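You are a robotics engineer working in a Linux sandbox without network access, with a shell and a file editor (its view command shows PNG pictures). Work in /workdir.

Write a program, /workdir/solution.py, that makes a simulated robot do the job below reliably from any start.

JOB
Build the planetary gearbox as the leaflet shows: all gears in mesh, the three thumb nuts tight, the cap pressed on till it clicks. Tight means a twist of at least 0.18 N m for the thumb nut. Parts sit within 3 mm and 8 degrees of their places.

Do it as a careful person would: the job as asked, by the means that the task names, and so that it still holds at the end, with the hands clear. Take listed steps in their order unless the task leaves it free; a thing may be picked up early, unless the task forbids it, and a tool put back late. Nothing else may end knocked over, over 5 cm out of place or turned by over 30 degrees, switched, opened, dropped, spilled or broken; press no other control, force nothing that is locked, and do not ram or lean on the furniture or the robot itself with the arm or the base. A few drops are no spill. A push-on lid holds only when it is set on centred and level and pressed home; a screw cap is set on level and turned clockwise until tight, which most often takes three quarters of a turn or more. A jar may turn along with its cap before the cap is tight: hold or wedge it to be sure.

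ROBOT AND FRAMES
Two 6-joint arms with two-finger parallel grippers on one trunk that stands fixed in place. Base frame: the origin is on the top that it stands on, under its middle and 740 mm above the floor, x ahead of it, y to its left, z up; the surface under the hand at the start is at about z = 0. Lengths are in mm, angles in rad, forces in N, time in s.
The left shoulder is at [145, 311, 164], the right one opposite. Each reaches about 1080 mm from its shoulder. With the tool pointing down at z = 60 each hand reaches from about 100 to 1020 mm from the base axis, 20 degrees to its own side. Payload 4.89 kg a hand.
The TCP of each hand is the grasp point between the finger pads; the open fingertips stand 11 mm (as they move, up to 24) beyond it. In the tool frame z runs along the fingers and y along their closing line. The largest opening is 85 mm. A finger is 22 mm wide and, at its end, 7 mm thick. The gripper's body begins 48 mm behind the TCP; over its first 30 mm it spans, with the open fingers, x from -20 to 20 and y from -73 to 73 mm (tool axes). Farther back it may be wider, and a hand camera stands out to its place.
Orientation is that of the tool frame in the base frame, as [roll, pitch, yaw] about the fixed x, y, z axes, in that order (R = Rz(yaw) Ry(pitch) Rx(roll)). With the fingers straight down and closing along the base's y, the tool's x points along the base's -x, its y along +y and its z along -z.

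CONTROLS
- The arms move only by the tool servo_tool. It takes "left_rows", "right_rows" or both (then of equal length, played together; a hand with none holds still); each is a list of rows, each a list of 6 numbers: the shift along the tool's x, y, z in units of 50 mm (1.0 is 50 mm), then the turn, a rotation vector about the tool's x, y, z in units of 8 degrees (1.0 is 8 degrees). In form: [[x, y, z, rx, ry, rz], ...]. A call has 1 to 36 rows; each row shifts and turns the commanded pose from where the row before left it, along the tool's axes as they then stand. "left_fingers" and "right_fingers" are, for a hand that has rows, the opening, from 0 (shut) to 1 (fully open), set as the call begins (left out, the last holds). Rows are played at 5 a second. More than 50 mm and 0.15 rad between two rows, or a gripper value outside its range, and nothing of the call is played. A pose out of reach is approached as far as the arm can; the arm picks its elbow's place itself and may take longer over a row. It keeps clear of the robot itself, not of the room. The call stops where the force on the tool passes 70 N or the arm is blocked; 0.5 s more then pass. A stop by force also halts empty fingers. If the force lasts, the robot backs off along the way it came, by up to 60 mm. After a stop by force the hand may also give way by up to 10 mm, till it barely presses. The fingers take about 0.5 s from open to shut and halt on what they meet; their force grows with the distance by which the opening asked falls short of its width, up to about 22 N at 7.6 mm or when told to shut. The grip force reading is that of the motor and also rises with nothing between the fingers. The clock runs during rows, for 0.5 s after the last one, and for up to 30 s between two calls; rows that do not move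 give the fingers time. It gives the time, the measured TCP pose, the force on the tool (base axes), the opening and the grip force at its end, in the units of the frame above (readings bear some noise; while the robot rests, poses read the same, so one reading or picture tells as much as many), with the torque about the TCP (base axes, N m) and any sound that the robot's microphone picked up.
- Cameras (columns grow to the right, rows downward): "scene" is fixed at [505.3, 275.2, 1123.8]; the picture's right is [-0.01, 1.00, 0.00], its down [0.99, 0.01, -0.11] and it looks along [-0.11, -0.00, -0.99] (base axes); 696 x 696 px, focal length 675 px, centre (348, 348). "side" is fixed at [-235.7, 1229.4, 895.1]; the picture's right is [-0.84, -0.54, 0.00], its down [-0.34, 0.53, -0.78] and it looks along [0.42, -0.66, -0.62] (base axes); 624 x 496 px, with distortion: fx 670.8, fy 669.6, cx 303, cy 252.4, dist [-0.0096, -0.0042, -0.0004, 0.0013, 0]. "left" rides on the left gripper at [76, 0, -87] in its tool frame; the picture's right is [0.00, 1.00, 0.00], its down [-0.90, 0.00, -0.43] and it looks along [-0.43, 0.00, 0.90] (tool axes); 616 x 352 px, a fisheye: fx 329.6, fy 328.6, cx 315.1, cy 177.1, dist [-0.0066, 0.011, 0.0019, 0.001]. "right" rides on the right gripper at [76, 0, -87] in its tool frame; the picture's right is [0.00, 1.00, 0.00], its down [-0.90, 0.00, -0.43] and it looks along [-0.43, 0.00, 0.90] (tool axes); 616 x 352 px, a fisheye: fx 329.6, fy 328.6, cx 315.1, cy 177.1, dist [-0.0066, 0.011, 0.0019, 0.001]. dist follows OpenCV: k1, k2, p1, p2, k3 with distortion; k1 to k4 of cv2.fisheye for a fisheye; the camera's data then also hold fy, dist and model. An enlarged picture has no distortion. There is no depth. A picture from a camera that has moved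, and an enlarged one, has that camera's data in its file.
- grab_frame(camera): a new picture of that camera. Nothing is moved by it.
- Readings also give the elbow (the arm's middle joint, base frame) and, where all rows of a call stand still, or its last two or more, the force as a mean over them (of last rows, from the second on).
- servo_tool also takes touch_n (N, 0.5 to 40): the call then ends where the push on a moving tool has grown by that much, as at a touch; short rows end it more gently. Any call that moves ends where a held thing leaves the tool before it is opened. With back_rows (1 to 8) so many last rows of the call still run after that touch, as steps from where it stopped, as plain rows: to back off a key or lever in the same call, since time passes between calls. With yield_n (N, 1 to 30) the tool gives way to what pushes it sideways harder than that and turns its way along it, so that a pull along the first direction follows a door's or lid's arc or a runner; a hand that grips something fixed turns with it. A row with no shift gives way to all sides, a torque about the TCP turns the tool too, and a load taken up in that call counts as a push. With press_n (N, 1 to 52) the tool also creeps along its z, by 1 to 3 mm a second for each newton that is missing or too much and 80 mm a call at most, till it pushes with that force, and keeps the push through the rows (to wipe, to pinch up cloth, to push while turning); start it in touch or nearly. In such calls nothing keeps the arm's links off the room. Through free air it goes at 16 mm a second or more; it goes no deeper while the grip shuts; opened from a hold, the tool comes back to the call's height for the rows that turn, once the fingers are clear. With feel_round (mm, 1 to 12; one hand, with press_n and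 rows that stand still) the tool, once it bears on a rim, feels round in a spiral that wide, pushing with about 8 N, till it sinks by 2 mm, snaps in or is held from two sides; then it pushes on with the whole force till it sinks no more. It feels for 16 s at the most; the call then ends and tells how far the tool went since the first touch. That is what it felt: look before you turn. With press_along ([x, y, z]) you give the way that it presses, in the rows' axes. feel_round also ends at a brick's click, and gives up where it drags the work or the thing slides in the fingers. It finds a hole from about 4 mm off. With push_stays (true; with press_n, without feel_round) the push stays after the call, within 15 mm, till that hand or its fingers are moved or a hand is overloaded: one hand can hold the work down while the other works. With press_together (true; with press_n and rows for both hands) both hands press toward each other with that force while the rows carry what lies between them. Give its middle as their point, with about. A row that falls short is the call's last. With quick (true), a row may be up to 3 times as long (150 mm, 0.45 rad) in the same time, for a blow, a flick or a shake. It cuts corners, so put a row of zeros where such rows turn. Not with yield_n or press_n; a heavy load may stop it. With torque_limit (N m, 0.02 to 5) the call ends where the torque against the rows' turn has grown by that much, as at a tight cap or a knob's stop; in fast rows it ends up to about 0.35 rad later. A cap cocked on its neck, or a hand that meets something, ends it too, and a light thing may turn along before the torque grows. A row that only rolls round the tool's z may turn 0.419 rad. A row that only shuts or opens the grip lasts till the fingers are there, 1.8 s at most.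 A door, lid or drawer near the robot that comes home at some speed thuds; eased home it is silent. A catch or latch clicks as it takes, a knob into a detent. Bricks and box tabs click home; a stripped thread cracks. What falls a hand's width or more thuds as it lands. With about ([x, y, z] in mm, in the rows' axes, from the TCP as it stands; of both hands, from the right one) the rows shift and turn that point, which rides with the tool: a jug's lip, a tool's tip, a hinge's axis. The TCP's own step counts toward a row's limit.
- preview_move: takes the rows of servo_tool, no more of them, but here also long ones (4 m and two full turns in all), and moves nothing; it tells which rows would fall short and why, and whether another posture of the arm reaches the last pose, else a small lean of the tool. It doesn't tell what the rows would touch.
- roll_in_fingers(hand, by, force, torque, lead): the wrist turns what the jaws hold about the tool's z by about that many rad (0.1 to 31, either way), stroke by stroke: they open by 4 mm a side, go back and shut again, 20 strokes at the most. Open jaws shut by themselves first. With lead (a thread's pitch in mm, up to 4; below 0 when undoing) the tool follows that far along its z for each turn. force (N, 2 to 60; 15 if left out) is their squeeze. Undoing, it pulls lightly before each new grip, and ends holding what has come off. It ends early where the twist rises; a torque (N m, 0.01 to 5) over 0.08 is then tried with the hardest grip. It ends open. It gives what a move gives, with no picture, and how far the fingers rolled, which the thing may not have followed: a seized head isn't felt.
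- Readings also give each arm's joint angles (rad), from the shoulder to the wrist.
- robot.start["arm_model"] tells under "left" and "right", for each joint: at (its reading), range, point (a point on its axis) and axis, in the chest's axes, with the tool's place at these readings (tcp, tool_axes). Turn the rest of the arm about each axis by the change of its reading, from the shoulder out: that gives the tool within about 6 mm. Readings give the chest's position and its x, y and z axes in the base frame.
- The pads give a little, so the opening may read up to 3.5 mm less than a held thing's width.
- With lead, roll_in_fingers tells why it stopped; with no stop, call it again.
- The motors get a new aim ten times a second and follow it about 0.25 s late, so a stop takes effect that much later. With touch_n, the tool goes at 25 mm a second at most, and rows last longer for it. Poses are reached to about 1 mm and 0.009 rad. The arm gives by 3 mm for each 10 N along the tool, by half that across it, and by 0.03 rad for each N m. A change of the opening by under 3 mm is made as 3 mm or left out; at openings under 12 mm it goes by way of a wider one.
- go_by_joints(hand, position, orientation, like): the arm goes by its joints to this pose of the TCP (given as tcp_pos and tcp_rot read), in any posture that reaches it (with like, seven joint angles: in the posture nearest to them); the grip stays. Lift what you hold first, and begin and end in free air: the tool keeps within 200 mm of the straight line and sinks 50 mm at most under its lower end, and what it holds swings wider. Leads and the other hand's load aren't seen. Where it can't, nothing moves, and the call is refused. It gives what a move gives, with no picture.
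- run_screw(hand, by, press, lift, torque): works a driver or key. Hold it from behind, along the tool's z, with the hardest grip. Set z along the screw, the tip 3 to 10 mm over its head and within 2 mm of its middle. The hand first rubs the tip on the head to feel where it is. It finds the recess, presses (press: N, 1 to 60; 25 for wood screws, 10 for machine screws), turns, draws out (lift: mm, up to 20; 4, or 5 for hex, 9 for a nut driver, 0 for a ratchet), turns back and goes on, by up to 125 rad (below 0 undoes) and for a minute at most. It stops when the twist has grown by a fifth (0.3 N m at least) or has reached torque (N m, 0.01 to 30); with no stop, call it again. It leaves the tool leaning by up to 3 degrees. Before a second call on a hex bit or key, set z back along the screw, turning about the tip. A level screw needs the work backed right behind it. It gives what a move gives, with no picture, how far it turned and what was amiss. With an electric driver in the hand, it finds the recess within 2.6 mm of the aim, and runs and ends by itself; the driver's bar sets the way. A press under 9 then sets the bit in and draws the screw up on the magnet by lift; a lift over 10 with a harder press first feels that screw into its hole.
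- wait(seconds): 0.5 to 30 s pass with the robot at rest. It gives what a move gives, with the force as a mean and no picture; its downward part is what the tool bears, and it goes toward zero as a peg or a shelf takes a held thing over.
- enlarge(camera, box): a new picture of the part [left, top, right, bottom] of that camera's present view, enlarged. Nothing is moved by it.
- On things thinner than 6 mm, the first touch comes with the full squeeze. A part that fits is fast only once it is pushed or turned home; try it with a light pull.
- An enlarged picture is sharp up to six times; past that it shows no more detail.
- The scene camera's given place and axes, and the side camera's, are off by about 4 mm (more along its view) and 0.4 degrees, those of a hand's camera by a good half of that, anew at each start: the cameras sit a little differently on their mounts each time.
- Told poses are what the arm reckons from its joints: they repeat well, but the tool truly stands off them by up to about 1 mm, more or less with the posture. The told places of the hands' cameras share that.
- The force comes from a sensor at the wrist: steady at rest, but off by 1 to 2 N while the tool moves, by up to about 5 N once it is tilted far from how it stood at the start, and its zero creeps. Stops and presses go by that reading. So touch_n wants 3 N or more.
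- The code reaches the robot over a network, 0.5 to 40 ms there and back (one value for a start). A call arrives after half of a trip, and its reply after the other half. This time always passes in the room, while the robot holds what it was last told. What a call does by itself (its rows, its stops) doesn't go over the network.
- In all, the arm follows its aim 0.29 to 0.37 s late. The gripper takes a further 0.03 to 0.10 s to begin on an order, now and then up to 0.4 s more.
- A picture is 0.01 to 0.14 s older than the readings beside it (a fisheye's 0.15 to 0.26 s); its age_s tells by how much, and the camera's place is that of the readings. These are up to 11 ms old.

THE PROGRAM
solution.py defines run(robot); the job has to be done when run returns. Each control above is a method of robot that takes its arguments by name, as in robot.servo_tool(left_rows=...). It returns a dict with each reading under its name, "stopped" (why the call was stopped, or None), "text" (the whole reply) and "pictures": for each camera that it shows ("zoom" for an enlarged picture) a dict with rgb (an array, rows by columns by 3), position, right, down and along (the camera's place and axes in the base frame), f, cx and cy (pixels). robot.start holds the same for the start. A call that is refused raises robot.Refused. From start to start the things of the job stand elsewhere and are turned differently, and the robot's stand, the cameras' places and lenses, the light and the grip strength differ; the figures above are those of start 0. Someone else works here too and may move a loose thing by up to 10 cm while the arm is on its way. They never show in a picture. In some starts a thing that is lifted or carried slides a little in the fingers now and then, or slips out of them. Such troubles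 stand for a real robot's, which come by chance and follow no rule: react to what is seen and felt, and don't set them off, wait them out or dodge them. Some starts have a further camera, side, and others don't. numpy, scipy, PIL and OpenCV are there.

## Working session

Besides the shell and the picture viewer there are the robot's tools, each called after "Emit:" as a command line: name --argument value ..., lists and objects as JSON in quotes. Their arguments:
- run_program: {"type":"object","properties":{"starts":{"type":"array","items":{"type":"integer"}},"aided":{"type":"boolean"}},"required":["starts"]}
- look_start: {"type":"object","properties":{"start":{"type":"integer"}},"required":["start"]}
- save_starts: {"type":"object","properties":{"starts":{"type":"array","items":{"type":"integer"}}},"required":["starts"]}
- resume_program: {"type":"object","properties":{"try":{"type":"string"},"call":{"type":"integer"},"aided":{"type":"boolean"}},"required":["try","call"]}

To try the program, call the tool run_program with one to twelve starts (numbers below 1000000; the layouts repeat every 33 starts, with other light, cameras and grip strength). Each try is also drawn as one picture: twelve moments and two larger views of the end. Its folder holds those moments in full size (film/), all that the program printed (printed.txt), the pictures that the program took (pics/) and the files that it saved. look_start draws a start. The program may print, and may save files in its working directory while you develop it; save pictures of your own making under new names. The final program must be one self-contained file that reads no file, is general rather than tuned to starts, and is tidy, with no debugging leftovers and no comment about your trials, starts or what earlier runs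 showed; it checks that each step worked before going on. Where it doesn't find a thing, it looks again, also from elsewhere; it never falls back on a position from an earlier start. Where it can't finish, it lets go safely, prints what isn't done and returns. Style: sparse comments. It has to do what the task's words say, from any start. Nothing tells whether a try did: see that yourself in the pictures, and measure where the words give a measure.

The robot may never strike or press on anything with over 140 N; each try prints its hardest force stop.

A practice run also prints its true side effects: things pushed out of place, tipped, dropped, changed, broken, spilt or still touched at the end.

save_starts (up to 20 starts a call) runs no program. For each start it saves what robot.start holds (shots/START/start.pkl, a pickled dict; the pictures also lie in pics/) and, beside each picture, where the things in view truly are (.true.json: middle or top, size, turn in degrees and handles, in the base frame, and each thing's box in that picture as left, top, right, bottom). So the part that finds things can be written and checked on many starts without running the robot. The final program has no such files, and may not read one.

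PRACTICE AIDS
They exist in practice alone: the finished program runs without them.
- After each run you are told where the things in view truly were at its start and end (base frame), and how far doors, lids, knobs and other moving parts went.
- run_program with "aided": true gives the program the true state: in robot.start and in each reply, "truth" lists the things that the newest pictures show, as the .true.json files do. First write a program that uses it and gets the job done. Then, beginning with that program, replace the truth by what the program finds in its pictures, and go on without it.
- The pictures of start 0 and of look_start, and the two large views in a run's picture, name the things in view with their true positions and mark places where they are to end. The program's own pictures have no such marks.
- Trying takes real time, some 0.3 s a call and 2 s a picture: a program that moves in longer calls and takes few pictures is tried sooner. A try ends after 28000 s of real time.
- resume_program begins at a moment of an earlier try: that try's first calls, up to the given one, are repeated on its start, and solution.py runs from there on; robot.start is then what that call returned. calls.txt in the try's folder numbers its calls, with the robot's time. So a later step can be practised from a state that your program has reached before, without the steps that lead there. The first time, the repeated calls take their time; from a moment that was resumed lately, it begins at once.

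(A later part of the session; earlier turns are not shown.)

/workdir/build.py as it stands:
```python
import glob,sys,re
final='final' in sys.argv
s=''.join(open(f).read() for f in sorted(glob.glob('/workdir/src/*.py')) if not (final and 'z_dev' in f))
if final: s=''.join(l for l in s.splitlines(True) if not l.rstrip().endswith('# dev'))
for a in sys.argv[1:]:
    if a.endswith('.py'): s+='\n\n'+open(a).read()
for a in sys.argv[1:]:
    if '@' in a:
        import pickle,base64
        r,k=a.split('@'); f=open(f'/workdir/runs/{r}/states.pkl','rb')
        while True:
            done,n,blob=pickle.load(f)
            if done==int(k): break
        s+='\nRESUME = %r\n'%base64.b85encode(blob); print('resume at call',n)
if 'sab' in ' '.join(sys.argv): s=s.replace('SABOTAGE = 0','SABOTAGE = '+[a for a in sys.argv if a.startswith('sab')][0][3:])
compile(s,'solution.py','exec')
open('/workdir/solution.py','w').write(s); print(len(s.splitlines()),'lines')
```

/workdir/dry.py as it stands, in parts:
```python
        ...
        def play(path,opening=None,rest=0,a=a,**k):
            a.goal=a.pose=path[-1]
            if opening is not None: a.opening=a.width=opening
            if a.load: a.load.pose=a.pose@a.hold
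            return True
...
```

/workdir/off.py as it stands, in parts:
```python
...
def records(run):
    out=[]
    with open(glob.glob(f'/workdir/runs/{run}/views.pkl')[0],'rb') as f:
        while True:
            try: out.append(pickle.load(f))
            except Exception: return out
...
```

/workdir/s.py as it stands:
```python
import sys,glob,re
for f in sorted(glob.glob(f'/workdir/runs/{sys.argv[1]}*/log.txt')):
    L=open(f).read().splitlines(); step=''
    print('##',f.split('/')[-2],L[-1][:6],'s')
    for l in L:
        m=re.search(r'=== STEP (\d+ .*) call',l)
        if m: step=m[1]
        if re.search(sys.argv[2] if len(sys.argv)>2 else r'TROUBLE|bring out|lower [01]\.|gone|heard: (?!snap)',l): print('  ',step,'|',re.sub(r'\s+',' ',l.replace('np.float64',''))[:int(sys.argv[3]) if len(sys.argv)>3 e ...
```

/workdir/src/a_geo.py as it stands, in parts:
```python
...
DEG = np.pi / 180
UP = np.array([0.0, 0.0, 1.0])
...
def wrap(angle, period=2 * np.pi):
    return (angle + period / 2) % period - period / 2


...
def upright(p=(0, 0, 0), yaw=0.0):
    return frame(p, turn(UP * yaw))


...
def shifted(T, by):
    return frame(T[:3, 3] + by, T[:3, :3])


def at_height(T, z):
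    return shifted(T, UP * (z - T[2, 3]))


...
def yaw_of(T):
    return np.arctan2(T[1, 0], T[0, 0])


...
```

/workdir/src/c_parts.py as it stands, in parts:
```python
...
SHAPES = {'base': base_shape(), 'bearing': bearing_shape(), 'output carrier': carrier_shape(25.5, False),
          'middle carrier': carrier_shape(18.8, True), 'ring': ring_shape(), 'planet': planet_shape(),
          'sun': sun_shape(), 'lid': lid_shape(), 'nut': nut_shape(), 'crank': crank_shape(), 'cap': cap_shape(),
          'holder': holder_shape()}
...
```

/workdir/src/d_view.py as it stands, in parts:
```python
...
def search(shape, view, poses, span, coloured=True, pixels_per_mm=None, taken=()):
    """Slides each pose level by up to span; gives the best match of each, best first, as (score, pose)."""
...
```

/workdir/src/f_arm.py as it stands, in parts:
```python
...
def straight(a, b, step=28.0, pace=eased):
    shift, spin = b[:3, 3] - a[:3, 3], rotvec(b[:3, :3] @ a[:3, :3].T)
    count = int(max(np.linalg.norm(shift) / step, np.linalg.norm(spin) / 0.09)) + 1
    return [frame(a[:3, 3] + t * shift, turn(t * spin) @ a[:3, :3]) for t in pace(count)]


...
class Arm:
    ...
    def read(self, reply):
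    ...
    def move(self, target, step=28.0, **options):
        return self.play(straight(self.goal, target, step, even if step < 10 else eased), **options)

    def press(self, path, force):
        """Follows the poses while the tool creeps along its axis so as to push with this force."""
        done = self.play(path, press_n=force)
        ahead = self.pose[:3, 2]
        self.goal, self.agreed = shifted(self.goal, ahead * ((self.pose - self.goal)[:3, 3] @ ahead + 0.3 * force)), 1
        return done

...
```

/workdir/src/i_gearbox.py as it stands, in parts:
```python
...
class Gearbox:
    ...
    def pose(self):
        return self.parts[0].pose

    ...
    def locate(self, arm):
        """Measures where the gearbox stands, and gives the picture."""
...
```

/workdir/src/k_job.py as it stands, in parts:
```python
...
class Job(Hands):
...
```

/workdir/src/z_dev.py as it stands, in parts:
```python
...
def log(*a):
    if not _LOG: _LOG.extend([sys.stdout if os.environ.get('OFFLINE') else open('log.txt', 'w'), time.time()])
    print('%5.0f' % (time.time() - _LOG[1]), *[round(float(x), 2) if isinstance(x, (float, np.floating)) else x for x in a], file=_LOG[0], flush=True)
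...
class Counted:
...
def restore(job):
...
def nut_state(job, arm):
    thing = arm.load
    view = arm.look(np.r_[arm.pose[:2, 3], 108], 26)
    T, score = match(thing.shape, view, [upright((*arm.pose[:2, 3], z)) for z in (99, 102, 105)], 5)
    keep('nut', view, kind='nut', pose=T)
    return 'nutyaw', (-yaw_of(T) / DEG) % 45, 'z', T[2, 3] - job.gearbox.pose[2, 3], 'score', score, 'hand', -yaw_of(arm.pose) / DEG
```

```bash
cd /workdir && python3 s.py 021 | cut -c1-200 | tail -n +81; for s in 30 33 31; do echo "## $s"; awk '/=== STEP 14/,/=== STEP 17/' runs/021_start$s/log.txt | grep -E "STEP|stroke end|seat|roll|TROUBLE|range|inspect" | sed -e 's/the commanded pose.*pose//' | cut -c1-330; done
```

```text
   14 nut |  1759 play right 36 {} [ 445. -140.7 124.6] err [ 24.61 -57.74 -20.94] F [ 0.8 -0.3 0.2] w 0.0 stopped in row 23 (right hand): the held thing left the
   14 nut |  1759 TROUBLE the right arm did not get there: stopped in row 23 (right hand): the held thing left the tool; the commanded pose is now the measured on
   15 nut |  2581 TROUBLE the nut is not seated
## 021_start59  3449  s
   5 planet |  887 play right 36 {} [ 524.2 -433.2 116. ] err [ 115.07 -161.46 -21.75] F [ 0.5 -0.4 -0.1] w 0.0 stopped in row 14 (right hand): the held thing left 
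   5 planet |  887 TROUBLE the right arm did not get there: stopped in row 14 (right hand): the held thing left the tool; the commanded pose is now the measured one
   9 planet |  1172 bring out planet left 0.31 [-15.45 4.14 0. ]
   10 planet |  1312 bring out planet right 0.16 [13.86 8. -0. ]
   10 planet |  1326 gone cap [ 178.02 -153.82 -0. ]
   15 nut |  2101 TROUBLE the right arm cannot make room
   15 nut |  2102 TROUBLE the right arm cannot make room
   15 nut |  2103 TROUBLE the right arm cannot make room
   15 nut |  2565 TROUBLE the nut is not seated
   16 nut |  2719 bring out nut right 0.08 [14.78 -6.12 0. ]
   17 crank |  3197 bring out crank right 0.3 [30.91 8.28 -0. ]
## 021_start74  3467  s
   1 output carrier |  448 gone crank [ 85.65 -289.49 -0.04]
   10 planet |  1245 bring out planet right 0.2 [-8.28 30.91 0. ]
   13 bearing |  1522 bring out bearing right 0.53 [30.91 -8.28 0. ]
   14 nut |  1876 TROUBLE the nut is not seated
   15 nut |  2592 TROUBLE the nut is not seated
   17 crank |  3184 bring out crank left 0.32 [-15.45 -4.14 0. ]
## 30
 1689 === STEP 14 nut call 446
 1749 range -320.0 10.0
 1965   stroke end 37.92 [ 0.05 -0.03 -0.08] [-0.7 -1.3 -0.4] 25.1
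 1972   seat nutyaw 1.76 z 98.91 score 0.89 hand 101.7
 2005   roll 0.21 [214.5  -7.2 131.6] -141.58 fingers rolled: 0.698 | strokes: 1 nutyaw 37.53 z 99.07 score 0.87 hand 141.58
 2062   roll 0.28 [215.5  -7.7 131.9] -164.5 fingers rolled: 0.244 | strokes: 2 nutyaw 8.31 z 99.24 score 0.91 hand 164.5
 2072 inspect 202 nut 0.91 [-0.41  0.2  -0.01] 0.23 level 0.91 [-0.4   0.15  0.  ]
 2072 TROUBLE the nut is not seated
 2096 range -250.0 80.0
 2104   stroke end 0.34 [-0.02 -0.09 -0.08] [ 0.2  0.5 -0.4] 25.7
 2110   seat nutyaw 7.68 z 99.09 score 0.88 hand 96.6
 2144   roll 0.21 [215.   -8.7 131.8] -136.88 fingers rolled: 0.698 | strokes: 1 nutyaw 11.34 z 99.14 score 0.87 hand 136.88
 2211   roll 0.28 [215.1  -8.8 131.8] -153.38 fingers rolled: 0.244 | strokes: 2 nutyaw 16.43 z 99.09 score 0.89 hand 153.38
 2220 inspect 210 nut 0.9 [-0.31  0.35  0.3 ] 0.38 level 0.91 [-0.17  0.32  0.  ]
 2220 TROUBLE the nut is not seated
 2251 range -170.0 160.0
 2262   stroke end 0.39 [-0.01  0.04 -0.13] [-0.2 -0.3 -0.6] 25.7
 2269   seat nutyaw 16.23 z 99.6 score 0.89 hand 94.82
 2330   roll 0.21 [216.4  -8.9 132.1] -95.63 fingers rolled: 0.0 | strokes: 2 | stopped: the twist at the wrist rose to the torque asked for nutyaw 16.72 z 99.6 score 0.88 hand 95.63
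 2397   roll 0.28 [216.5  -8.9 132.2] -98.43 fingers rolled: 0.0 | strokes: 2 | stopped: the twist at the wrist rose to the torque asked for nutyaw 17.7 z 99.58 score 0.88 hand 98.43
 2408 inspect 219 nut 0.84 [-0.49  0.13  0.22] 0.45 level 0.84 [-0.45  0.12  0.  ]
 2408 === STEP 15 nut call 531
 2461 range -320.0 10.0
 2704   stroke end 36.78 [ 0.06  0.01 -0.08] [-0.3 -0.9 -0.1] 25.1
 2709   seat nutyaw 10.28 z 99.09 score 0.91 hand 86.97
 2734   roll 0.21 [135.2  56.2 130.8] -127.2 fingers rolled: 0.698 | strokes: 1 nutyaw 4.51 z 99.14 score 0.86 hand 127.2
 2759   roll 0.28 [135.1  56.1 130.9] -141.35 fingers rolled: 0.244 | strokes: 1 nutyaw 17.46 z 99.21 score 0.85 hand 141.35
 2768 inspect 230 nut 0.86 [-0.45  0.36  0.13] 0.36 level 0.86 [-0.42  0.31  0.  ]
 2768 TROUBLE the nut is not seated
 2807 range -190.0 140.0
 2812   stroke end 0.01 [-0.02 -0.08 -0.14] [0.  0.1 0.7] 25.7
 2817   seat nutyaw 16.22 z 99.13 score 0.91 hand -148.8
 2864   roll 0.21 [134.8  56.7 131.6] 146.22 fingers rolled: 0.0 | strokes: 2 | stopped: the twist at the wrist rose to the torque asked for nutyaw 20.96 z 99.2 score 0.91 hand -146.22
 2921   roll 0.28 [134.6  57.2 131.8] 136.99 fingers rolled: 0.0 | strokes: 2 | stopped: the twist at the wrist rose to the torque asked for nutyaw 29.71 z 99.12 score 0.89 hand -136.99
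 2931 inspect 238 nut 0.9 [-0.57  0.06  0.1 ] 0.07 level 0.9 [-0.52  0.02  0.  ]
 2931 === STEP 16 nut call 595
 2996 range -140.0 190.0
 3265   stroke end 37.64 [ 0.01 -0.06 -0.08] [-0.6  1.5 -0.8] 25.1
 3274   seat nutyaw 8.72 z 99.14 score 0.88 hand 86.8
 3344   roll 0.21 [118.  -48.2 130.2] -110.58 fingers rolled: 0.367 | strokes: 2 | stopped: the twist at the wrist rose to the torque asked for nutyaw 33.9 z 99.19 score 0.9 hand 110.58
 3370   roll 0.28 [118.  -48.5 130.2] -124.9 fingers rolled: 0.244 | strokes: 1 nutyaw 42.3 z 99.24 score 0.89 hand 124.9
 3379 inspect 249 nut 0.89 [-0.19  0.04  0.63] 0.3 level 0.89 [0.01 0.22 0.  ]
 3379 === STEP 17 crank call 636
## 33
 1686 === STEP 14 nut call 420
 1755 range -130.0 200.0
 1974   stroke end 37.74 [-0.08 -0.11 -0.03] [-0.7  0.3  0.8] 25.6
 1982   seat nutyaw 28.05 z 99.54 score 0.86 hand 148.51
 2011   roll 0.21 [362.5 276.8 131.4] 171.31 fingers rolled: 0.698 | strokes: 1 nutyaw 21.83 z 99.38 score 0.89 hand -171.31
 2033   roll 0.28 [362.6 276.9 131.5] 156.88 fingers rolled: 0.244 | strokes: 1 nutyaw 31.91 z 99.24 score 0.9 hand -156.88
 2042 inspect 190 nut 0.94 [-0.45  0.48 -0.03] 0.18 level 0.94 [-0.46  0.53  0.  ]
 2042 TROUBLE the nut is not seated
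 2066 range -170.0 160.0
 2072   stroke end 0.06 [ 0.02  0.01 -0.07] [0.4 0.4 0.3] 25.6
 2077   seat nutyaw 29.79 z 98.63 score 0.85 hand 152.52
 2103   roll 0.21 [363.2 276.9 131. ] 167.19 fingers rolled: 0.698 | strokes: 1 nutyaw 39.24 z 98.71 score 0.91 hand -167.19
 2129   roll 0.28 [363.2 277.1 131. ] 152.81 fingers rolled: 0.244 | strokes: 1 nutyaw 40.57 z 98.7 score 0.91 hand -152.81
 2139 inspect 198 nut 0.94 [-0.49  0.57 -0.24] 0.21 level 0.94 [-0.55  0.66  0.  ]
 2139 TROUBLE the nut is not seated
 2162 range -180.0 150.0
 2169   stroke end 0.06 [ 0.14 -0.05 -0.07] [ 0.5 -0.2 -0.1] 25.6
 2176   seat nutyaw 39.27 z 98.82 score 0.85 hand 152.01
 2242   roll 0.21 [364.3 277.  130.9] 168.68 fingers rolled: 0.698 | strokes: 2 nutyaw 42.97 z 98.83 score 0.9 hand -168.68
 2269   roll 0.28 [364.6 276.6 131.1] 154.58 fingers rolled: 0.244 | strokes: 1 nutyaw 44.86 z 98.95 score 0.9 hand -154.58
 2279 inspect 206 nut 0.95 [-0.54  0.69 -0.09] 0.25 level 0.95 [-0.54  0.76  0.  ]
 2279 TROUBLE the nut is not seated
 2304 range -190.0 140.0
 2312   stroke end 0.03 [-0.01 -0.14 -0.09] [-0.5  1.   0.1] 25.6
 2318   seat nutyaw 44.08 z 99.0 score 0.87 hand 147.82
 2393   roll 0.21 [364.7 276.8 130.5] -174.01 fingers rolled: 0.401 | strokes: 2 | stopped: the twist at the wrist rose to the torque asked for nutyaw 4.01 z 99.01 score 0.92 hand 174.01
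 2425   roll 0.28 [364.8 276.7 130.5] 171.31 fingers rolled: 0.244 | strokes: 1 nutyaw 5.87 z 98.97 score 0.9 hand -171.31
 2435 inspect 214 nut 0.95 [-0.5   0.73 -0.25] 0.19 level 0.95 [-0.58  0.78  0.  ]
 2435 === STEP 15 nut call 522
 2499 range -190.0 140.0
 2755   stroke end 36.97 [-0.05 -0.08  0.  ] [-0.7 -0.1  1. ] 25.6
 2763   seat nutyaw 27.61 z 98.72 score 0.9 hand 134.42
 2795   roll 0.21 [275.1 330.9 131.2] -174.58 fingers rolled: 0.698 | strokes: 1 nutyaw 23.35 z 98.74 score 0.9 hand 174.58
 2817   roll 0.28 [275.  330.8 131.3] 171.14 fingers rolled: 0.244 | strokes: 1 nutyaw 31.2 z 98.75 score 0.9 hand -171.14
 2825 inspect 225 nut 0.92 [-0.02 -0.04 -0.28] 0.14 level 0.91 [-0.14  0.02  0.  ]
 2825 TROUBLE the nut is not seated
 2853 range -100.0 230.0
 2861   stroke end 0.37 [ 0.09  0.06 -0.02] [-0.7  0.6  0.2] 25.6
 2866   seat nutyaw 29.76 z 98.82 score 0.89 hand 130.69
 2927   roll 0.21 [275.2 331.1 131.5] -175.38 fingers rolled: 0.698 | strokes: 2 nutyaw 35.74 z 98.46 score 0.88 hand 175.38
 2946   roll 0.28 [275.1 330.8 131.7] 170.4 fingers rolled: 0.244 | strokes: 1 nutyaw 36.27 z 98.73 score 0.88 hand -170.4
 2955 inspect 233 nut 0.9 [-0.39  0.04 -0.16] 0.19 level 0.9 [-0.43  0.09  0.  ]
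 2955 TROUBLE the nut is not seated
 2984 range -280.0 50.0
 2993   stroke end 0.39 [ 0.06 -0.15 -0.08] [-1.3 -0.4  0.1] 25.6
 3000   seat nutyaw 35.32 z 98.57 score 0.89 hand 139.46
 3067   roll 0.21 [274.1 331.3 131. ] 177.96 fingers rolled: 0.698 | strokes: 2 nutyaw 37.22 z 98.59 score 0.88 hand -177.96
 3090   roll 0.28 [273.9 331.1 131.1] 163.69 fingers rolled: 0.244 | strokes: 1 nutyaw 37.84 z 98.62 score 0.89 hand -163.69
 3099 inspect 241 nut 0.9 [-0.47  0.19 -0.09] 0.13 level 0.9 [-0.48  0.23  0.  ]
 3099 TROUBLE the nut is not seated
 3128 range -100.0 230.0
 3143   stroke end 0.34 [ 0.07 -0.13 -0.02] [-1.1  0.   0.2] 25.6
 3149   seat nutyaw 37.05 z 99.25 score 0.89 hand 137.8
 3210   roll 0.21 [272.5 331.7 131.2] 178.08 fingers rolled: 0.698 | strokes: 2 nutyaw 37.42 z 98.97 score 0.88 hand -178.08
 3237   roll 0.28 [272.6 331.7 131.9] 163.41 fingers rolled: 0.244 | strokes: 1 nutyaw 37.96 z 98.99 score 0.88 hand -163.41
 3245 inspect 249 nut 0.9 [-0.58  0.17  0.02] 0.21 level 0.9 [-0.55  0.22  0.  ]
 3245 TROUBLE the nut is not seated
 3272 range -280.0 50.0
 3280   stroke end 0.34 [-0.03 -0.11 -0.06] [-0.4  0.  -0.2] 25.6
 3288   seat nutyaw 37.44 z 98.73 score 0.89 hand 141.12
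 3348   roll 0.21 [272.  332.  131.7] -145.24 fingers rolled: 0.0 | strokes: 2 | stopped: the twist at the wrist rose to the torque asked for nutyaw 38.2 z 98.71 score 0.89 hand 145.24
 3379   roll 0.28 [271.9 332.2 131.8] -159.28 fingers rolled: 0.244 | strokes: 1 nutyaw 38.48 z 98.69 score 0.88 hand 159.28
 3389 inspect 257 nut 0.93 [-0.06 -0.09 -0.52] 0.34 level 0.92 [-0.26 -0.09  0.  ]
 3389 === STEP 16 nut call 642
 3450 range -40.0 290.0
 3682   stroke end 37.55 [ 0.   -0.13 -0.03] [-0.4 -0.5  0.4] 25.2
 3687   seat nutyaw 25.11 z 99.54 score 0.91 hand 163.98
 3715   roll 0.21 [271.2 228.3 131.8] 156.3 fingers rolled: 0.698 | strokes: 1 nutyaw 8.69 z 99.53 score 0.88 hand -156.3
 3745   roll 0.28 [271.3 228.  131.8] 141.69 fingers rolled: 0.244 | strokes: 1 nutyaw 12.76 z 99.54 score 0.91 hand -141.69
 3755 inspect 268 nut 0.92 [-0.76  0.27 -0.02] 0.18 level 0.92 [-0.77  0.32  0.  ]
 3755 TROUBLE the nut is not seated
 3782 range -190.0 140.0
 3795   stroke end 1.11 [ 0.11 -0.05 -0.06] [-0.5 -0.7 -0.1] 25.6
 3802   seat nutyaw 12.9 z 98.91 score 0.89 hand 160.31
 3874   roll 0.21 [269.6 227.9 131.1] 154.93 fingers rolled: 0.698 | strokes: 2 nutyaw 16.32 z 98.93 score 0.88 hand -154.93
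 3899   roll 0.28 [269.4 227.8 131.1] 140.72 fingers rolled: 0.244 | strokes: 1 nutyaw 17.62 z 98.92 score 0.91 hand -140.72
 3908 inspect 276 nut 0.93 [-0.55  0.45 -0.15] 0.27 level 0.93 [-0.61  0.56  0.  ]
 3908 TROUBLE the nut is not seated
 3935 range -190.0 140.0
 3947   stroke end 0.44 [ 0.08 -0.2  -0.06] [-2.4 -0.6  0.7] 25.6
 3954   seat nutyaw 16.94 z 98.72 score 0.89 hand 162.89
 4018   roll 0.21 [269.3 228.1 131. ] -169.19 fingers rolled: 0.0 | strokes: 2 | stopped: the twist at the wrist rose to the torque asked for nutyaw 17.8 z 98.79 score 0.91 hand 169.19
 4049   roll 0.28 [269.6 227.8 130.9] 176.59 fingers rolled: 0.244 | strokes: 1 nutyaw 18.09 z 98.86 score 0.89 hand -176.59
 4059 inspect 284 nut 0.91 [-0.73  0.44  0.15] 0.22 level 0.91 [-0.65  0.48  0.  ]
 4059 === STEP 17 crank call 723
## 31
 1602 === STEP 14 nut call 412
 1668 range -150.0 180.0
 1917   stroke end 38.0 [ 0.16 -0.05 -0.08] [-0.4 -0.2  0.3] 25.2
 1923   seat nutyaw 24.67 z 98.82 score 0.87 hand 109.49
 1976   roll 0.21 [358.4  23.8 132.1] -111.9 fingers rolled: 0.506 | strokes: 2 | stopped: the twist at the wrist rose to the torque asked for nutyaw 10.55 z 98.84 score 0.89 hand 111.9
 2025   roll 0.28 [358.6  23.9 132.3] -128.0 fingers rolled: 0.07 | strokes: 2 | stopped: the twist at the wrist rose to the torque asked for nutyaw 24.48 z 98.98 score 0.9 hand 128.0
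 2035 inspect 193 nut 0.9 [-0.01  0.12 -0.42] 0.16 level 0.9 [-0.14 -0.07  0.  ]
 2035 === STEP 15 nut call 456
 2086 range -170.0 160.0
 2341   stroke end 36.97 [ 0.04 -0.16 -0.05] [-0.7 -0.6 -0.3] 25.7
 2351   seat nutyaw 26.04 z 99.65 score 0.88 hand -165.18
 2392   roll 0.21 [264.6  71.4 130.3] 125.02 fingers rolled: 0.698 | strokes: 1 nutyaw 21.62 z 99.21 score 0.91 hand -125.02
 2425   roll 0.28 [264.4  71.4 130.4] 111.21 fingers rolled: 0.244 | strokes: 1 nutyaw 35.36 z 99.3 score 0.89 hand -111.21
 2436 inspect 204 nut 0.91 [-0.22 -0.06  0.31] 0.24 level 0.91 [-0.14 -0.14  0.  ]
 2436 TROUBLE the nut is not seated
 2469 range -270.0 60.0
 2479   stroke end 0.33 [ 0.07 -0.02 -0.12] [ 0.  -0.4  0.7] 25.2
 2488   seat nutyaw 19.6 z 99.62 score 0.9 hand -167.82
 2551   roll 0.21 [263.9  72.6 130.5] 143.3 fingers rolled: 0.262 | strokes: 2 | stopped: the twist at the wrist rose to the torque asked for nutyaw 4.78 z 99.53 score 0.9 hand -143.3
 2601   roll 0.28 [263.9  72.6 130.5] 138.6 fingers rolled: 0.07 | strokes: 2 | stopped: the twist at the wrist rose to the torque asked for nutyaw 9.57 z 99.53 score 0.9 hand -138.6
 2610 inspect 212 nut 0.91 [-0.03 -0.11  0.09] 0.1 level 0.91 [-0.01 -0.11  0.  ]
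 2610 === STEP 16 nut call 517
 2683 range -0.0 330.0
 2827   stroke end 23.05 [ 0.13 -0.12 -0.07] [-0.7 -2.2  0.7] 25.2
 2833   seat nutyaw 12.24 z 101.55 score 0.9 hand 110.58
 2865   roll 0.21 [269.1 -31.7 134.3] -150.63 fingers rolled: 0.698 | strokes: 1 nutyaw 6.81 z 101.5 score 0.9 hand 150.63
 2891   roll 0.28 [269.7 -31.  134.3] -164.9 fingers rolled: 0.244 | strokes: 1 nutyaw 20.88 z 101.44 score 0.92 hand 164.9
 2900 inspect 223 nut 0.94 [0.04 0.08 2.39] 0.07 level 0.91 [0.97 0.31 0.  ]
 2900 TROUBLE the nut is not seated
 2922 range -210.0 120.0
 3049   stroke end 13.52 [ 0.18 -0.06 -0.06] [-0.6 -0.9  0.7] 25.2
 3058   seat nutyaw 30.18 z 99.43 score 0.89 hand 104.39
 3124   roll 0.21 [268.8 -32.2 130.9] -133.1 fingers rolled: 0.367 | strokes: 2 | stopped: the twist at the wrist rose to the torque asked for nutyaw 14.68 z 99.41 score 0.92 hand 133.1
 3183   roll 0.28 [269.1 -32.4 130.9] -146.39 fingers rolled: 0.0 | strokes: 2 | stopped: the twist at the wrist rose to the torque asked for nutyaw 24.45 z 99.3 score 0.91 hand 146.39
 3193 inspect 231 nut 0.9 [-0.08  0.1   0.35] 0.14 level 0.9 [0.04 0.15 0.  ]
 3193 === STEP 17 crank call 579
```

```bash
cd /workdir && cat > t_n.py <<'EOF'
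from off import *
import re
for r in sorted(glob.glob('runs/021_*')):
    run=r[5:]
    recs={d['n']:{k:v for k,v in d.items() if k!='jpg'} for d in records(run) if d['name'] in('hold','gearbox')}
    L=open(r+'/log.txt').read().split('\n')
    ws=[float(re.search(r' w ([\d.]+)',l).group(1)) for l in L if "fingers': 0.0}" in l and ' w ' in l]
    print('##',run,'planet w',np.round(np.median([w for w in ws if 13.5<w<16.5] or [0]),2),'nut w',np.round(np.median([w for w in ws if 23<w<25.5] or [0]),2))
    step=None;line=''
    for l in L:
        w=l.split()
        if len(w)<2: continue
        if w[1]=='===':
            if line: print(line)
            step=int(w[3]); line='';y0=None
        if step not in(14,15,16): continue
        if w[1]=='hold': hy=yaw_of(recs[int(w[2])]['pose'])/DEG
        if w[1]=='gearbox': gy=yaw_of(recs[int(w[2])]['pose'])/DEG
        if w[1]=='nut' and w[2]=='on':
            y0=-(gy+round((hy-gy)/15)*15); line=f' {step} rel {(round((hy-gy)/15)*15)%45:2.0f}:'; tot=0;first=True
        if w[1]=='stroke' and w[2]=='end': s=float(w[3])
        if 'nutyaw' in w:
            ny=float(w[w.index('nutyaw')+1])-y0
            if w[1]=='seat': guess=tot+(np.degrees(s)-8 if s>2 else -5)
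            else: guess=tot+(20 if w[2]=='0.21' else 7)
            tot=guess+(ny-guess+22.5)%45-22.5
            line+=(f' |s{s:.1f} ' if w[1]=='seat' else ' ')+f'{tot-2160:.0f}'+('!' if 'asked' in l else '')
EOF
OFFLINE=1 python3 t_n.py
```

```text
## 021_start30 planet w 15.8 nut w 0.0
 14 rel 15: |s37.9 9 44 60 |s0.3 60 63 68 |s0.4 68 69! 70!
 15 rel 30: |s36.8 -58 -19 -6 |s0.0 -8 -3! 6!
 16 rel 30: |s37.6 -15 10! 18
## 021_start31 planet w 15.8 nut w 0.0
 14 rel 30: |s38.0 14 45! 59!
 15 rel 15: |s37.0 -45 -5 9 |s0.3 -7 24! 28!
 16 rel  0: |s23.1 -839 -800 -786 |s13.5 -12 18! 28!
## 021_start32 planet w 15.5 nut w 0.0
 14 rel 30: |s37.6 -12 30 45 |s0.1 38 56! 63!
 15 rel 15: |s7.8 -1718 -1720 -1706 |s28.2 -93 -55 -41 |s0.0 -40 -30! -22!
 16 rel  0: |s37.7 -7 17! 29!
## 021_start33 planet w 15.75 nut w 0.0
 14 rel 15: |s37.7 -3 36 46 |s0.1 44 54 55 |s0.1 54 57 59 |s0.0 58 63! 65
 15 rel 15: |s37.0 -48 -8 0 |s0.4 -1 5 5 |s0.4 4 6 7 |s0.3 6 6 7 |s0.3 6 7! 7
 16 rel  0: |s37.5 -20 8 12 |s1.1 13 16 17 |s0.4 17 17! 18
## 021_start37 planet w 15.6 nut w 0.0
 14 rel 15: |s37.5 -19 21 35 |s0.1 27 50! 57!
 15 rel 15: |s36.8 -51 -12 2 |s0.0 -3 11! 22
 16 rel  0: |s37.7 -8 19! 25
## 021_start43 planet w 15.85 nut w 0.0
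 14 rel 15: |s38.0 15 53! 63
 15 rel  0: |s36.9 -50 -10 4 |s0.0 -1 6! 26
 16 rel 15: |s37.7 -13 20! 35!
## 021_start44 planet w 16.1 nut w 0.0
 14 rel  0: |s38.0 12 42! 53
 15 rel 30: |s36.9 -48 -9 6 |s0.0 -3 15! 21
 16 rel 15: |s37.6 -9 26! 31
## 021_start47 planet w 16.0 nut w 0.0
 14 rel 15: |s38.0 14 50! 65
 15 rel  0: |s36.8 -57 -17 -6 |s0.0 -11 7! 18!
 16 rel 30: |s37.7 -6 14! 25
## 021_start52 planet w 0.0 nut w 0.0
## 021_start56 planet w 16.1 nut w 0.0
 14 rel  0: |s38.1 17 59 62!
 15 rel  0: |s36.7 -56 -16 -2 |s0.0 -10 20! 25!
 16 rel 30: |s37.7 -3 18! 22
## 021_start59 planet w 15.8 nut w 0.0
 14 rel 30: |s38.0 16 48! 58!
 15 rel  0: |s36.9 -50 -10 4 |s0.0 -3 9! 20
 16 rel 15: |s37.7 -10 18! 32
## 021_start74 planet w 15.9 nut w 0.0
 14 rel 30: |s13.6 -1381 -1339 -1324 |s23.4 14 49! 54
 15 rel  0: |s37.0 -41 -5 7 |s0.0 4 14! 17
 16 rel 30: |s37.5 -12 19! 21
```

```bash
cd /workdir && sed -n 448,462p runs/021_start33/calls.txt | cut -c1-200; grep -n "stroke end 37.74" -B2 -A3 runs/021_start33/log.txt | cut -c1-520; grep -n "'nut'" -A4 src/c_parts.py; grep -n "def tip_length" -A18 src/e_reach.py
```

```text
448 844.9 s servo_tool
449 849.2 s servo_tool
450 856.5 s servo_tool
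451 860.9 s servo_tool
452 867.5 s servo_tool
453 870.4 s servo_tool
454 870.4 s enlarge
455 877.1 s roll_in_fingers
456 877.1 s enlarge
457 882.9 s roll_in_fingers
458 882.9 s enlarge
459 884.8 s servo_tool
460 887.1 s servo_tool
461 887.1 s enlarge
462 887.4 s enlarge
534- 1941   play left 17 {'left_fingers': 0.38705882352941173} [362.6 277.2 129.9] err [-0.26  0.36 -2.28] F [-0.1  0.  -0.7] w 32.8  
535- 1974   play left 17 {'torque_limit': 0.075, 'left_fingers': 0.25176470588235295} [362.5 276.9 129. ] err [-0.35  0.06 -1.66] F [-0.7  0.3  0.8] w 25.6 stopped in row 17 (left hand): the torque grew by the amount asked; the commanded pose is now the measured one stopped in row 17 (left hand): the torque grew by the amount asked; the commanded pose is now the measured one
536: 1974   stroke end 37.74 [-0.08 -0.11 -0.03] [-0.7  0.3  0.8] 25.6
537- 1980   play left 10 {'left_fingers': 0.38705882352941173} [362.5 276.8 131.5] err [-0.35 -0.04  0.19] F [ 0.  -0.6  0.2] w 32.8  
538- 1982   seat nutyaw 28.05 z 99.54 score 0.86 hand 148.51
539- 2011   roll 0.21 [362.5 276.8 131.4] 171.31 fingers rolled: 0.698 | strokes: 1 nutyaw 21.83 z 99.38 score 0.89 hand -171.31
120:          'sun': sun_shape(), 'lid': lid_shape(), 'nut': nut_shape(), 'crank': crank_shape(), 'cap': cap_shape(),
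121-          'holder': holder_shape()}
122-BOARD = board_shape()
5:def tip_length(opening):
6-    return float(np.interp(opening, [0, 20, 40, 55, 70, 85], [23.7, 23.9, 22.4, 20.1, 16.4, 10.9]))
7-
8-
9-def hand_boxes(opening):
10-    """The gripper and its camera as boxes (low corner, high corner) in the tool frame; fingers first."""
11-    a, t = opening / 2, tip_length(opening)
12-    finger = [((-11, a, t - 38), (11, a + 7, t)), ((-7.5, a, t - 44), (7.5, a + 14, t - 6.5)),
13-              ((-13.5, a, t - 60), (13.5, a + 35, t - 44)), ((-19, 0.8 * a, t - 75), (19, 0.7 * a + 47, t - 58))]
14-    mirrored = [((x0, -y1, z0), (x1, -y0, z1)) for (x0, y0, z0), (x1, y1, z1) in finger]
15-    knuckle = 64 + 0.22 * a
16-    return np.array([*finger, *mirrored, ((-20, -knuckle, -90), (20, knuckle, t - 73)),
17-                     ((-55, -25, -125), (0, 25, -83)), ((0, -25, -125), (98, 25, -83))], float)
18-
19-
20-def box_gap(poses, boxes, balls):
21-    """For each tool pose, the least distance of the boxes from the balls (x, y, z, radius)."""
22-    if not balls.size:
23-        return np.full(len(poses), 1e3)
```

```bash
cd /workdir && grep -n "TROUBLE the bearing did not go in" -B4 runs/021_start52/log.txt | cut -c1-420; cat src/c_parts.py src/b_shape.py
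```

```text
116-  407   play right 2 {} [357.9 -72.2 152. ] err [ 0.21 -0.43  0.25] F [ 0.1 -0.3 -0.3] w 27.5  
117-  416 hold 67 bearing 0.81 0.81 [-0.05 -0.    0.02 -0.03 -0.25  0.  ] [-0.11 -0.    0.1  -0.05 -0.37  0.  ]
118-  424 gearbox 68 0.83 [358.17 -71.77   0.49] 26.51 moved [-0.01  0.1  -0.09]
119-  431   play right 8 {} [358.  -71.9  89.8] err [ 0.28 -0.24 14.12] F [-0.1 -0.4  0.1] w 0.0 stopped in row 7 (right hand): the held thing left the tool; the commanded pose is now the measured one stopped in row 7 (right hand): the held thing left the tool; the commanded pose is now the measured one
120:  431 TROUBLE the bearing did not go in


POSTS = np.radians([90, 210, 330])
PINS = np.radians([30, 150, 270])
FLANK = [(11.8, 1.88), (14, 2.04), (15.5, 1.62), (17.2, 0.76)]


def base_shape():
    s = Shape(70, 109, 3, 2.5)
    s.lathe([(55, 35.5), (55, 45.8), (48, 45.8), (48, 43.4), (15.15, 43.4), (14.15, 42.4), (14.15, 38.4), (7.95, 38.4)])
    for at in polar(60, POSTS):
        s.lathe([(8.9, 10), (8.9, 45.8), (2.9, 45.8), (2.9, 107.3), (2, 108.4), (0, 108.4)], at)
    return s.finish().mark('dull', 51.5, 45.8)


def board_shape():
    s = Shape(107, 12, 4, 4)
    s.prism(polar(106, np.radians([45, 135, 225, 315])), 0, 12)
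    return s.finish()


def bearing_shape():
    s = Shape(14, 8, 0, 1.5)
    s.lathe([(14, 0.3), (14, 7.8), (6.1, 7.8)])
    s.finish()
    s.circle(11.7, 8)
    s.circle(8.2, 8)
    return s.mark('red', 10, 8)


def carrier_shape(plate, geared):
    s = Shape(38, plate + 21.2, 3, 2)
    top = plate + 5
    s.lathe([(16, plate), (16, top), (6, top), (6, top + 13.65), (4.6, top + 15.1), (0, top + 15.1)])
    for angle in PINS:
        s.prism(apply(upright(yaw=angle), [(5, -8, 0), (30, -8, 0), (30, 8, 0), (5, 8, 0)]), plate, top)
        s.lathe([(8, plate), (8, top), (4, top), (4, top + 14.8), (2.82, top + 16.2), (0, top + 16.2)], polar(30, angle))
    if geared:
        s.teeth(12, 0, FLANK, 0, 10, 2.1)
        s.lathe([(11.5, 0), (11.5, plate), (0, plate)])
    else:
        s.lathe([(6, 1.45), (6, plate), (0, plate)])
        s.circle(4.6, 0)
    return s.finish().mark('green' if geared else 'red', 12, top)


def ring_shape():
    s = Shape(69, 23.6, 3, 3)
    s.lathe([(55, 0), (55, 23.6), (48, 23.6)])
    for at in polar(60, POSTS):
        s.lathe([(8.45, 0), (8.45, 23.6), (3.3, 23.6)], at)
    s.teeth(36, 0, [(42.8, 0.65), (48, 3.3)], 3.5, 17.5, 2.8)
    return s.finish().mark('blue', 51.5, 23.6)


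def planet_shape():
    s = Shape(17.5, 18, 12, 1.5)
    s.teeth(12, 0, FLANK, 0, 10, 2.1)
    s.lathe([(11.9, 0), (11.9, 9.5), (8, 9.5), (8, 17.5), (7.57, 18), (4.26, 18)])
    return s.finish().mark('yellow', 9.5, 9.5)


def sun_shape():
    s = Shape(17.5, 56, 6, 1.5)
    s.teeth(12, 0, FLANK, 0, 10, 2.1)
    s.lathe([(11.3, 0), (11.3, 17), (5.8, 17), (5.8, 36.2), (0, 36.2)])
    hexagon = polar(5.6, np.arange(6) * 60 * DEG)
    s.prism(hexagon, 36.2, 47.2)
    s.lathe([(3.63, 47.2), (3.63, 55), (2.6, 56), (0, 56)])
    s.finish()
    for corner in hexagon:
        s.line(corner + 37 * UP, corner + 47 * UP)
    return s.mark('orange', 8.5, 17)


def lid_shape():
    s = Shape(69, 15, 3, 2.5)
    s.lathe([(55, 0), (55, 5), (19, 5), (19, 15), (15.1, 15), (14.15, 14), (14.15, 10), (7.4, 10)])
    for at in polar(60, POSTS):
        s.lathe([(8.85, 0), (8.85, 5), (3.4, 5)], at)
    return s.finish().mark('dull', 17, 15)


def nut_shape():
    s = Shape(13.1, 17, 8, 1.2)
    angles = np.arange(64) * np.pi / 32
    s.prism(polar(12.25 + 0.8 * np.cos(8 * angles), angles), 7, 17)
    s.lathe([(7.2, 0), (7.2, 7), (0, 7)])
    s.finish()
    s.circle(4.5, 17)
    s.circle(3.3, 17)
    return s.mark('grey', 8.5, 17)


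def crank_shape():
    s = Shape(44, 32, 1, 1.5)
    s.lathe([(11, 0), (11, 12), (0, 12)])
    s.prism([(8, -6.9), (42.6, -6.9), (42.6, 6.9), (8, 6.9)], 0, 6.6)
    s.lathe([(7, 6.6), (7, 29.7), (5, 32), (0, 32)], (36, 0, 0))
    s.finish()
    for a, b in itertools.pairwise(polar(5.95, np.arange(7) * 60 * DEG, 12)):
        s.line(a, b)
    return s.mark('grey', 8.5, 12).mark('red', 3, 30, (36, 0, 0))


def cap_shape():
    s = Shape(9, 12, 0, 1.2)
    s.lathe([(9, 0), (9, 10), (7, 12), (0, 12)])
    return s.finish().mark('white', 4.5, 12)


def holder_shape():
    s = Shape(19.5, 31, 0, 2)
    s.lathe([(19.5, 0), (19.5, 31), (7, 31)])
    return s.finish().mark('dull', 13, 31)


SHAPES = {'base': base_shape(), 'bearing': bearing_shape(), 'output carrier': carrier_shape(25.5, False),
          'middle carrier': carrier_shape(18.8, True), 'ring': ring_shape(), 'planet': planet_shape(),
          'sun': sun_shape(), 'lid': lid_shape(), 'nut': nut_shape(), 'crank': crank_shape(), 'cap': cap_shape(),
          'holder': holder_shape()}
BOARD = board_shape()

# ---------------------------------------------------------------- shapes of the parts

class Shape:
    """Edges of a part, with height maps of its top and underside to tell which edges are hidden."""
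    CELL = 0.2

    def __init__(self, radius, height, fold, spacing):
        self.radius, self.height, self.fold, self.spacing = radius, height, fold, spacing
        self.size, self.half = np.hypot(radius, height / 3), int(radius / self.CELL) + 4
        n = 2 * self.half + 1
        self.top, self.under = np.full((n, n), -99, 'f4'), np.full((n, n), 999, 'f4')
        self.points, self.tangents, self.walls, self.marks = np.zeros((0, 3)), np.zeros((0, 3)), [], []

    def grid(self):
        axis = (np.arange(2 * self.half + 1, dtype='f4') - self.half) * self.CELL
        return np.meshgrid(axis, axis, indexing='ij', sparse=True)

    def solid(self, inside, low, high):
        self.top = np.where(inside, np.maximum(self.top, high), self.top).astype('f4')
        self.under = np.where(inside, np.minimum(self.under, low), self.under).astype('f4')

    def edge(self, points, tangents):
        self.points = np.vstack([self.points, points])
        self.tangents = np.vstack([self.tangents, np.broadcast_to(tangents, np.shape(points))])

    def between(self, a, b):
        a, b = np.asarray(a, float), np.asarray(b, float)
        n = max(1, round(np.linalg.norm(b - a) / self.spacing))
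        return a + (np.arange(n)[:, None] + 0.5) / n * (b - a)

    def line(self, a, b):
        self.edge(self.between(a, b), unit(np.subtract(b, a)))

    def circle(self, r, z, at=(0, 0, 0)):
        n = 6 * max(2, round(r / self.spacing))
        angles = np.arange(n) * 2 * np.pi / n
        self.edge(polar(r, angles, z) + at, polar(1, angles + np.pi / 2))

    def mark(self, colour, r, z, at=(0, 0, 0)):
        self.marks.append((colour, polar(r, np.arange(24) * 15 * DEG, z) + at))
        return self

    def lathe(self, profile, at=(0, 0, 0)):
        """Body of revolution; the profile (r, z) runs from the outer foot up and inward."""
        x, y = self.grid()
        r = np.hypot(x - at[0], y - at[1])
        radii, heights = np.array(profile, float)[::-1].T
        self.solid((r >= radii[0]) & (r <= radii[-1]), heights.min(),
                   np.interp(r, radii + 1e-6 * np.arange(len(radii)), heights))
        for radius, z in profile:
            if radius > 0:
                self.circle(radius, z, at)
        for (r0, z0), (r1, z1) in zip(profile, profile[1:]):
            if r0 == r1 and z1 > z0:
                self.walls.append((np.asarray(at, float), r0, z0, z1))

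    def prism(self, corners, low, high):
        corners = np.asarray(corners)[:, :2]
        mask = np.zeros(self.top.shape, 'u1')
        cv2.fillPoly(mask, [np.round((corners[:, ::-1] / self.CELL + self.half) * 16).astype('i4')], 1, shift=4)
        self.solid(mask > 0, low, high)
        for z in (low, high):
            for a, b in zip(corners, np.roll(corners, -1, 0)):
                self.line([*a, z], [*b, z])

    def teeth(self, count, phase, flank, low, high, roof):
        """Teeth with roof-shaped ends; the flank lists (radius, half width) from the inside out."""
        x, y = self.grid()
        r, off = np.hypot(x, y), wrap(np.arctan2(y, x) - phase, 2 * np.pi / count)
        along, across = r * np.cos(off), abs(r * np.sin(off))
        radii, widths = np.array(flank).T
        width = np.interp(along, radii, widths, left=-1, right=-1)
        drop = roof * across / np.maximum(width, 0.1)
        self.solid(across <= width, low + drop, high - drop)
        for k in range(count):
            T = upright(yaw=phase + k * 2 * np.pi / count)
            self.line(*apply(T, [(radii[0], 0, high), (radii[-1], 0, high)]))
            for side, z in itertools.product((-1, 1), (low + roof, high - roof)):
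                for (r0, w0), (r1, w1) in zip(flank, flank[1:]):
                    self.line(*apply(T, [(r0, side * w0, z), (r1, side * w1, z)]))

    def inside(self, P, slack=0.0):
        i, j = (np.clip(np.rint(P[..., k] / self.CELL).astype(int) + self.half, 0, 2 * self.half) for k in (0, 1))
        return (P[..., 2] < self.top[i, j] - slack) & (P[..., 2] > self.under[i, j] + slack)

    def finish(self):
        side = np.cross(self.tangents, UP) * 0.45
        real = ~(self.inside(self.points + side, -0.05) & self.inside(self.points - side, -0.05))
        self.points, self.tangents = self.points[real], self.tangents[real]
        return self

    def hides(self, P, eye):
        rays, bound = unit(eye - P), np.hypot(self.radius, self.height / 2)
        to_middle = UP * self.height / 2 - P
        nearest = (to_middle * rays).sum(1)
        near = (np.linalg.norm(to_middle - nearest[:, None] * rays, axis=1) < bound) & (nearest > -bound)
        hidden = np.zeros(len(P), bool)
        if near.any():
            starts, rays = (P + rays * (nearest - bound).clip(0)[:, None])[near].astype('f4'), rays[near].astype('f4')
            reach = min(2 * bound, ((self.height - starts[:, 2]) / rays[:, 2].clip(0.01)).max())
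            steps = np.r_[0.8:6:0.6, 6:max(reach, 0) + 7:1.5].astype('f4')
            hidden[near] = self.inside(starts[:, None] + rays[:, None] * steps[:, None], 0.15).any(1)
        return hidden

    def cloud(self):
        return self.points[np.unique(np.round(self.points / 4), axis=0, return_index=True)[1]]

    def edges(self, eye):
        """Points and tangents of the edges that are seen from eye, in the part's own frame."""
        points, tangents = [self.points], [self.tangents]
        for at, r, low, high in self.walls:
            gap = flat_gap(eye, at)
            if gap > r + 0.15 * abs(eye[2]):
                for side in (-1, 1):
                    foot = at + polar(r, heading(eye - at) + side * np.arccos(r / gap))
                    points.append(self.between(foot + UP * low, foot + UP * high))
                    tangents.append(np.broadcast_to(UP, points[-1].shape))
        points, tangents = np.vstack(points), np.vstack(tangents)
        side = unit(np.cross(tangents, eye - points)) * 0.3
        seen = ~(self.hides(points + side, eye) & self.hides(points - side, eye))
        return points[seen], tangents[seen]
```

```bash
cd /workdir && cat > probe.py <<'EOF'
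def probe(robot):
    import types
    robot = Counted(robot); job = Job(robot); restore(job)
    arm = job.arms[0]; arm.goal = arm.pose
    def state():
        arm.load = types.SimpleNamespace(shape=SHAPES['nut'])
        s = nut_state(job, arm); arm.load = None
        return s
    def gf(): return [l for l in arm.text.split('\n') if 'left_grip_force' in l]
    start = arm.goal @ upright(yaw=-0.6)
    arm.play(straight(arm.goal, start), 33)
    log('P start', *state())
    for limit in (0.08, 0.11, 0.14, 0.17, 0.19, 0.21, 0.23, 0.25, 0.28):
        arm.play([start, start] + [start @ upright(yaw=0.03 * k) for k in range(1, 21)], 0, torque_limit=limit)
        log('P grip', limit, (arm.stopped or '')[:20], arm.torque, gf(), arm.width, 'turned', wrap(yaw_of(start) - yaw_of(arm.pose)) / DEG)
        arm.play([arm.goal, arm.goal] + straight(arm.goal, start), 33)
        log('P   ', *state())
    arm.move(shifted(start, 25 * UP), 6)
    top = at_height(start, job.gearbox.pose[2, 3] + 99 + 17 + 23.9)
    for opening, force, limit in ((17, 25, 0.21), (17, 40, 0.25), (17, 40, 0.3), (17, 50, 0.35), (17, 50, 0.45)):
        arm.move(shifted(top, 5 * UP), 6, opening=opening, rest=3)
        arm.move(shifted(top, -3 * UP), 1.5, touch_n=5)
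        arm.press([arm.goal] * 4, force)
        log('P pressed', arm.force, arm.torque, arm.pose[:3, 3] - top[:3, 3], arm.width)
        here = arm.goal
        try:
            arm.play([here] * 4 + [here @ upright(yaw=0.04 * k) for k in range(1, 16)], press_n=force, torque_limit=limit)
        except robot.Refused as e:
            log('P refused', e)
            arm.play([here] * 4 + [here @ upright(yaw=0.04 * k) for k in range(1, 9)], press_n=force)
        log('P top', opening, force, limit, (arm.stopped or '')[:80], arm.force, arm.torque, arm.width, 'turned', wrap(yaw_of(start) - yaw_of(arm.pose)) / DEG)
        arm.goal, arm.agreed = arm.pose, 1
        arm.move(shifted(arm.goal, 30 * UP), 6, rest=2)
        arm.move(shifted(top, 8 * UP), opening=33, rest=2)
        log('P   ', *state())
    arm.move(shifted(top, 40 * UP), rest=2)
    job.gearbox.locate(arm)
EOF
python3 build.py probe.py 021_start33@14
```

```text
resume at call 420
2005 lines
```

Emit:
resume_program --try "021_start33" --call 453

```text
start 33: the program ran to its end; ended at 998 s after 67 calls; force stops 0; side effects: none; picture: runs/022_start33/film.png
truly, at the start (base frame, mm): gearbox base middle [307.0, 279.0, 54.0], turned -91.0 degrees; ring gear middle [224.0, 482.0, 12.0], turned -71.0 degrees; ring gear middle [160.0, 670.0, 12.0], turned 177.0 degrees; output carrier middle [455.0, 352.0, 24.0], turned -24.0 degrees; middle carrier middle [638.0, 72.0, 20.0], turned 86.0 degrees; planet gear middle [470.0, -8.0, 9.0], turned 37.0 degrees; planet gear middle [192.0, 209.0, 9.0], turned 7.0 degrees; planet gear middle [177.0, 295.0, 9.0], turned 50.0 degrees; planet gear middle [485.0, 160.0, 9.0], turned -180.0 degrees; planet gear middle [496.0, 93.0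, 9.0], turned 148.0 degrees; planet gear middle [478.0, 252.0, 9.0], turned -109.0 degrees; sun gear middle [138.0, -66.0, 28.0], turned 55.0 degrees; gearbox lid middle [392.0, 495.0, 8.0], turned 171.0 degrees; ball bearing middle [356.0, 609.0, 4.0], turned -177.0 degrees; ball bearing middle [439.0, 605.0, 4.0], turned 7.0 degrees; gearbox crank middle [99.0, 161.0, 16.0], turned -12.0 degrees
truly, at the end (base frame, mm): gearbox base middle [306.0, 279.0, 54.0], turned -93.0 degrees; ring gear middle [297.0, 273.0, 83.0], turned 147.0 degrees; ring gear middle [308.0, 279.0, 59.0], turned -93.0 degrees; output carrier middle [305.0, 272.0, 45.0], turned 26.0 degrees; middle carrier middle [305.0, 272.0, 72.0], turned 27.0 degrees; planet gear middle [318.0, 304.0, 85.0], turned -107.0 degrees; planet gear middle [272.0, 280.0, 85.0], turned 160.0 degrees; planet gear middle [316.0, 252.0, 85.0], turned 128.0 degrees; planet gear middle [315.0, 252.0, 61.0], turned 100.0 degrees; planet gear middle [318.0, 304.0, 61.0], turned 13.0 degrees; planet gear middle [272.0, 281.0, 61.0], turned 10.0 degrees; sun gear middle [302.0, 279.0, 104.0], turned 150.0 degrees; gearbox lid middle [299.0, 285.0, 102.0], turned 27.0 degrees; ball bearing middle [301.0, 279.0, 43.0], turned 60.0 degrees; ball bearing middle [302.0, 279.0, 109.0], turned -55.0 degrees; gearbox crank middle [99.0, 161.0, 16.0], turned -12.0 degrees
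```

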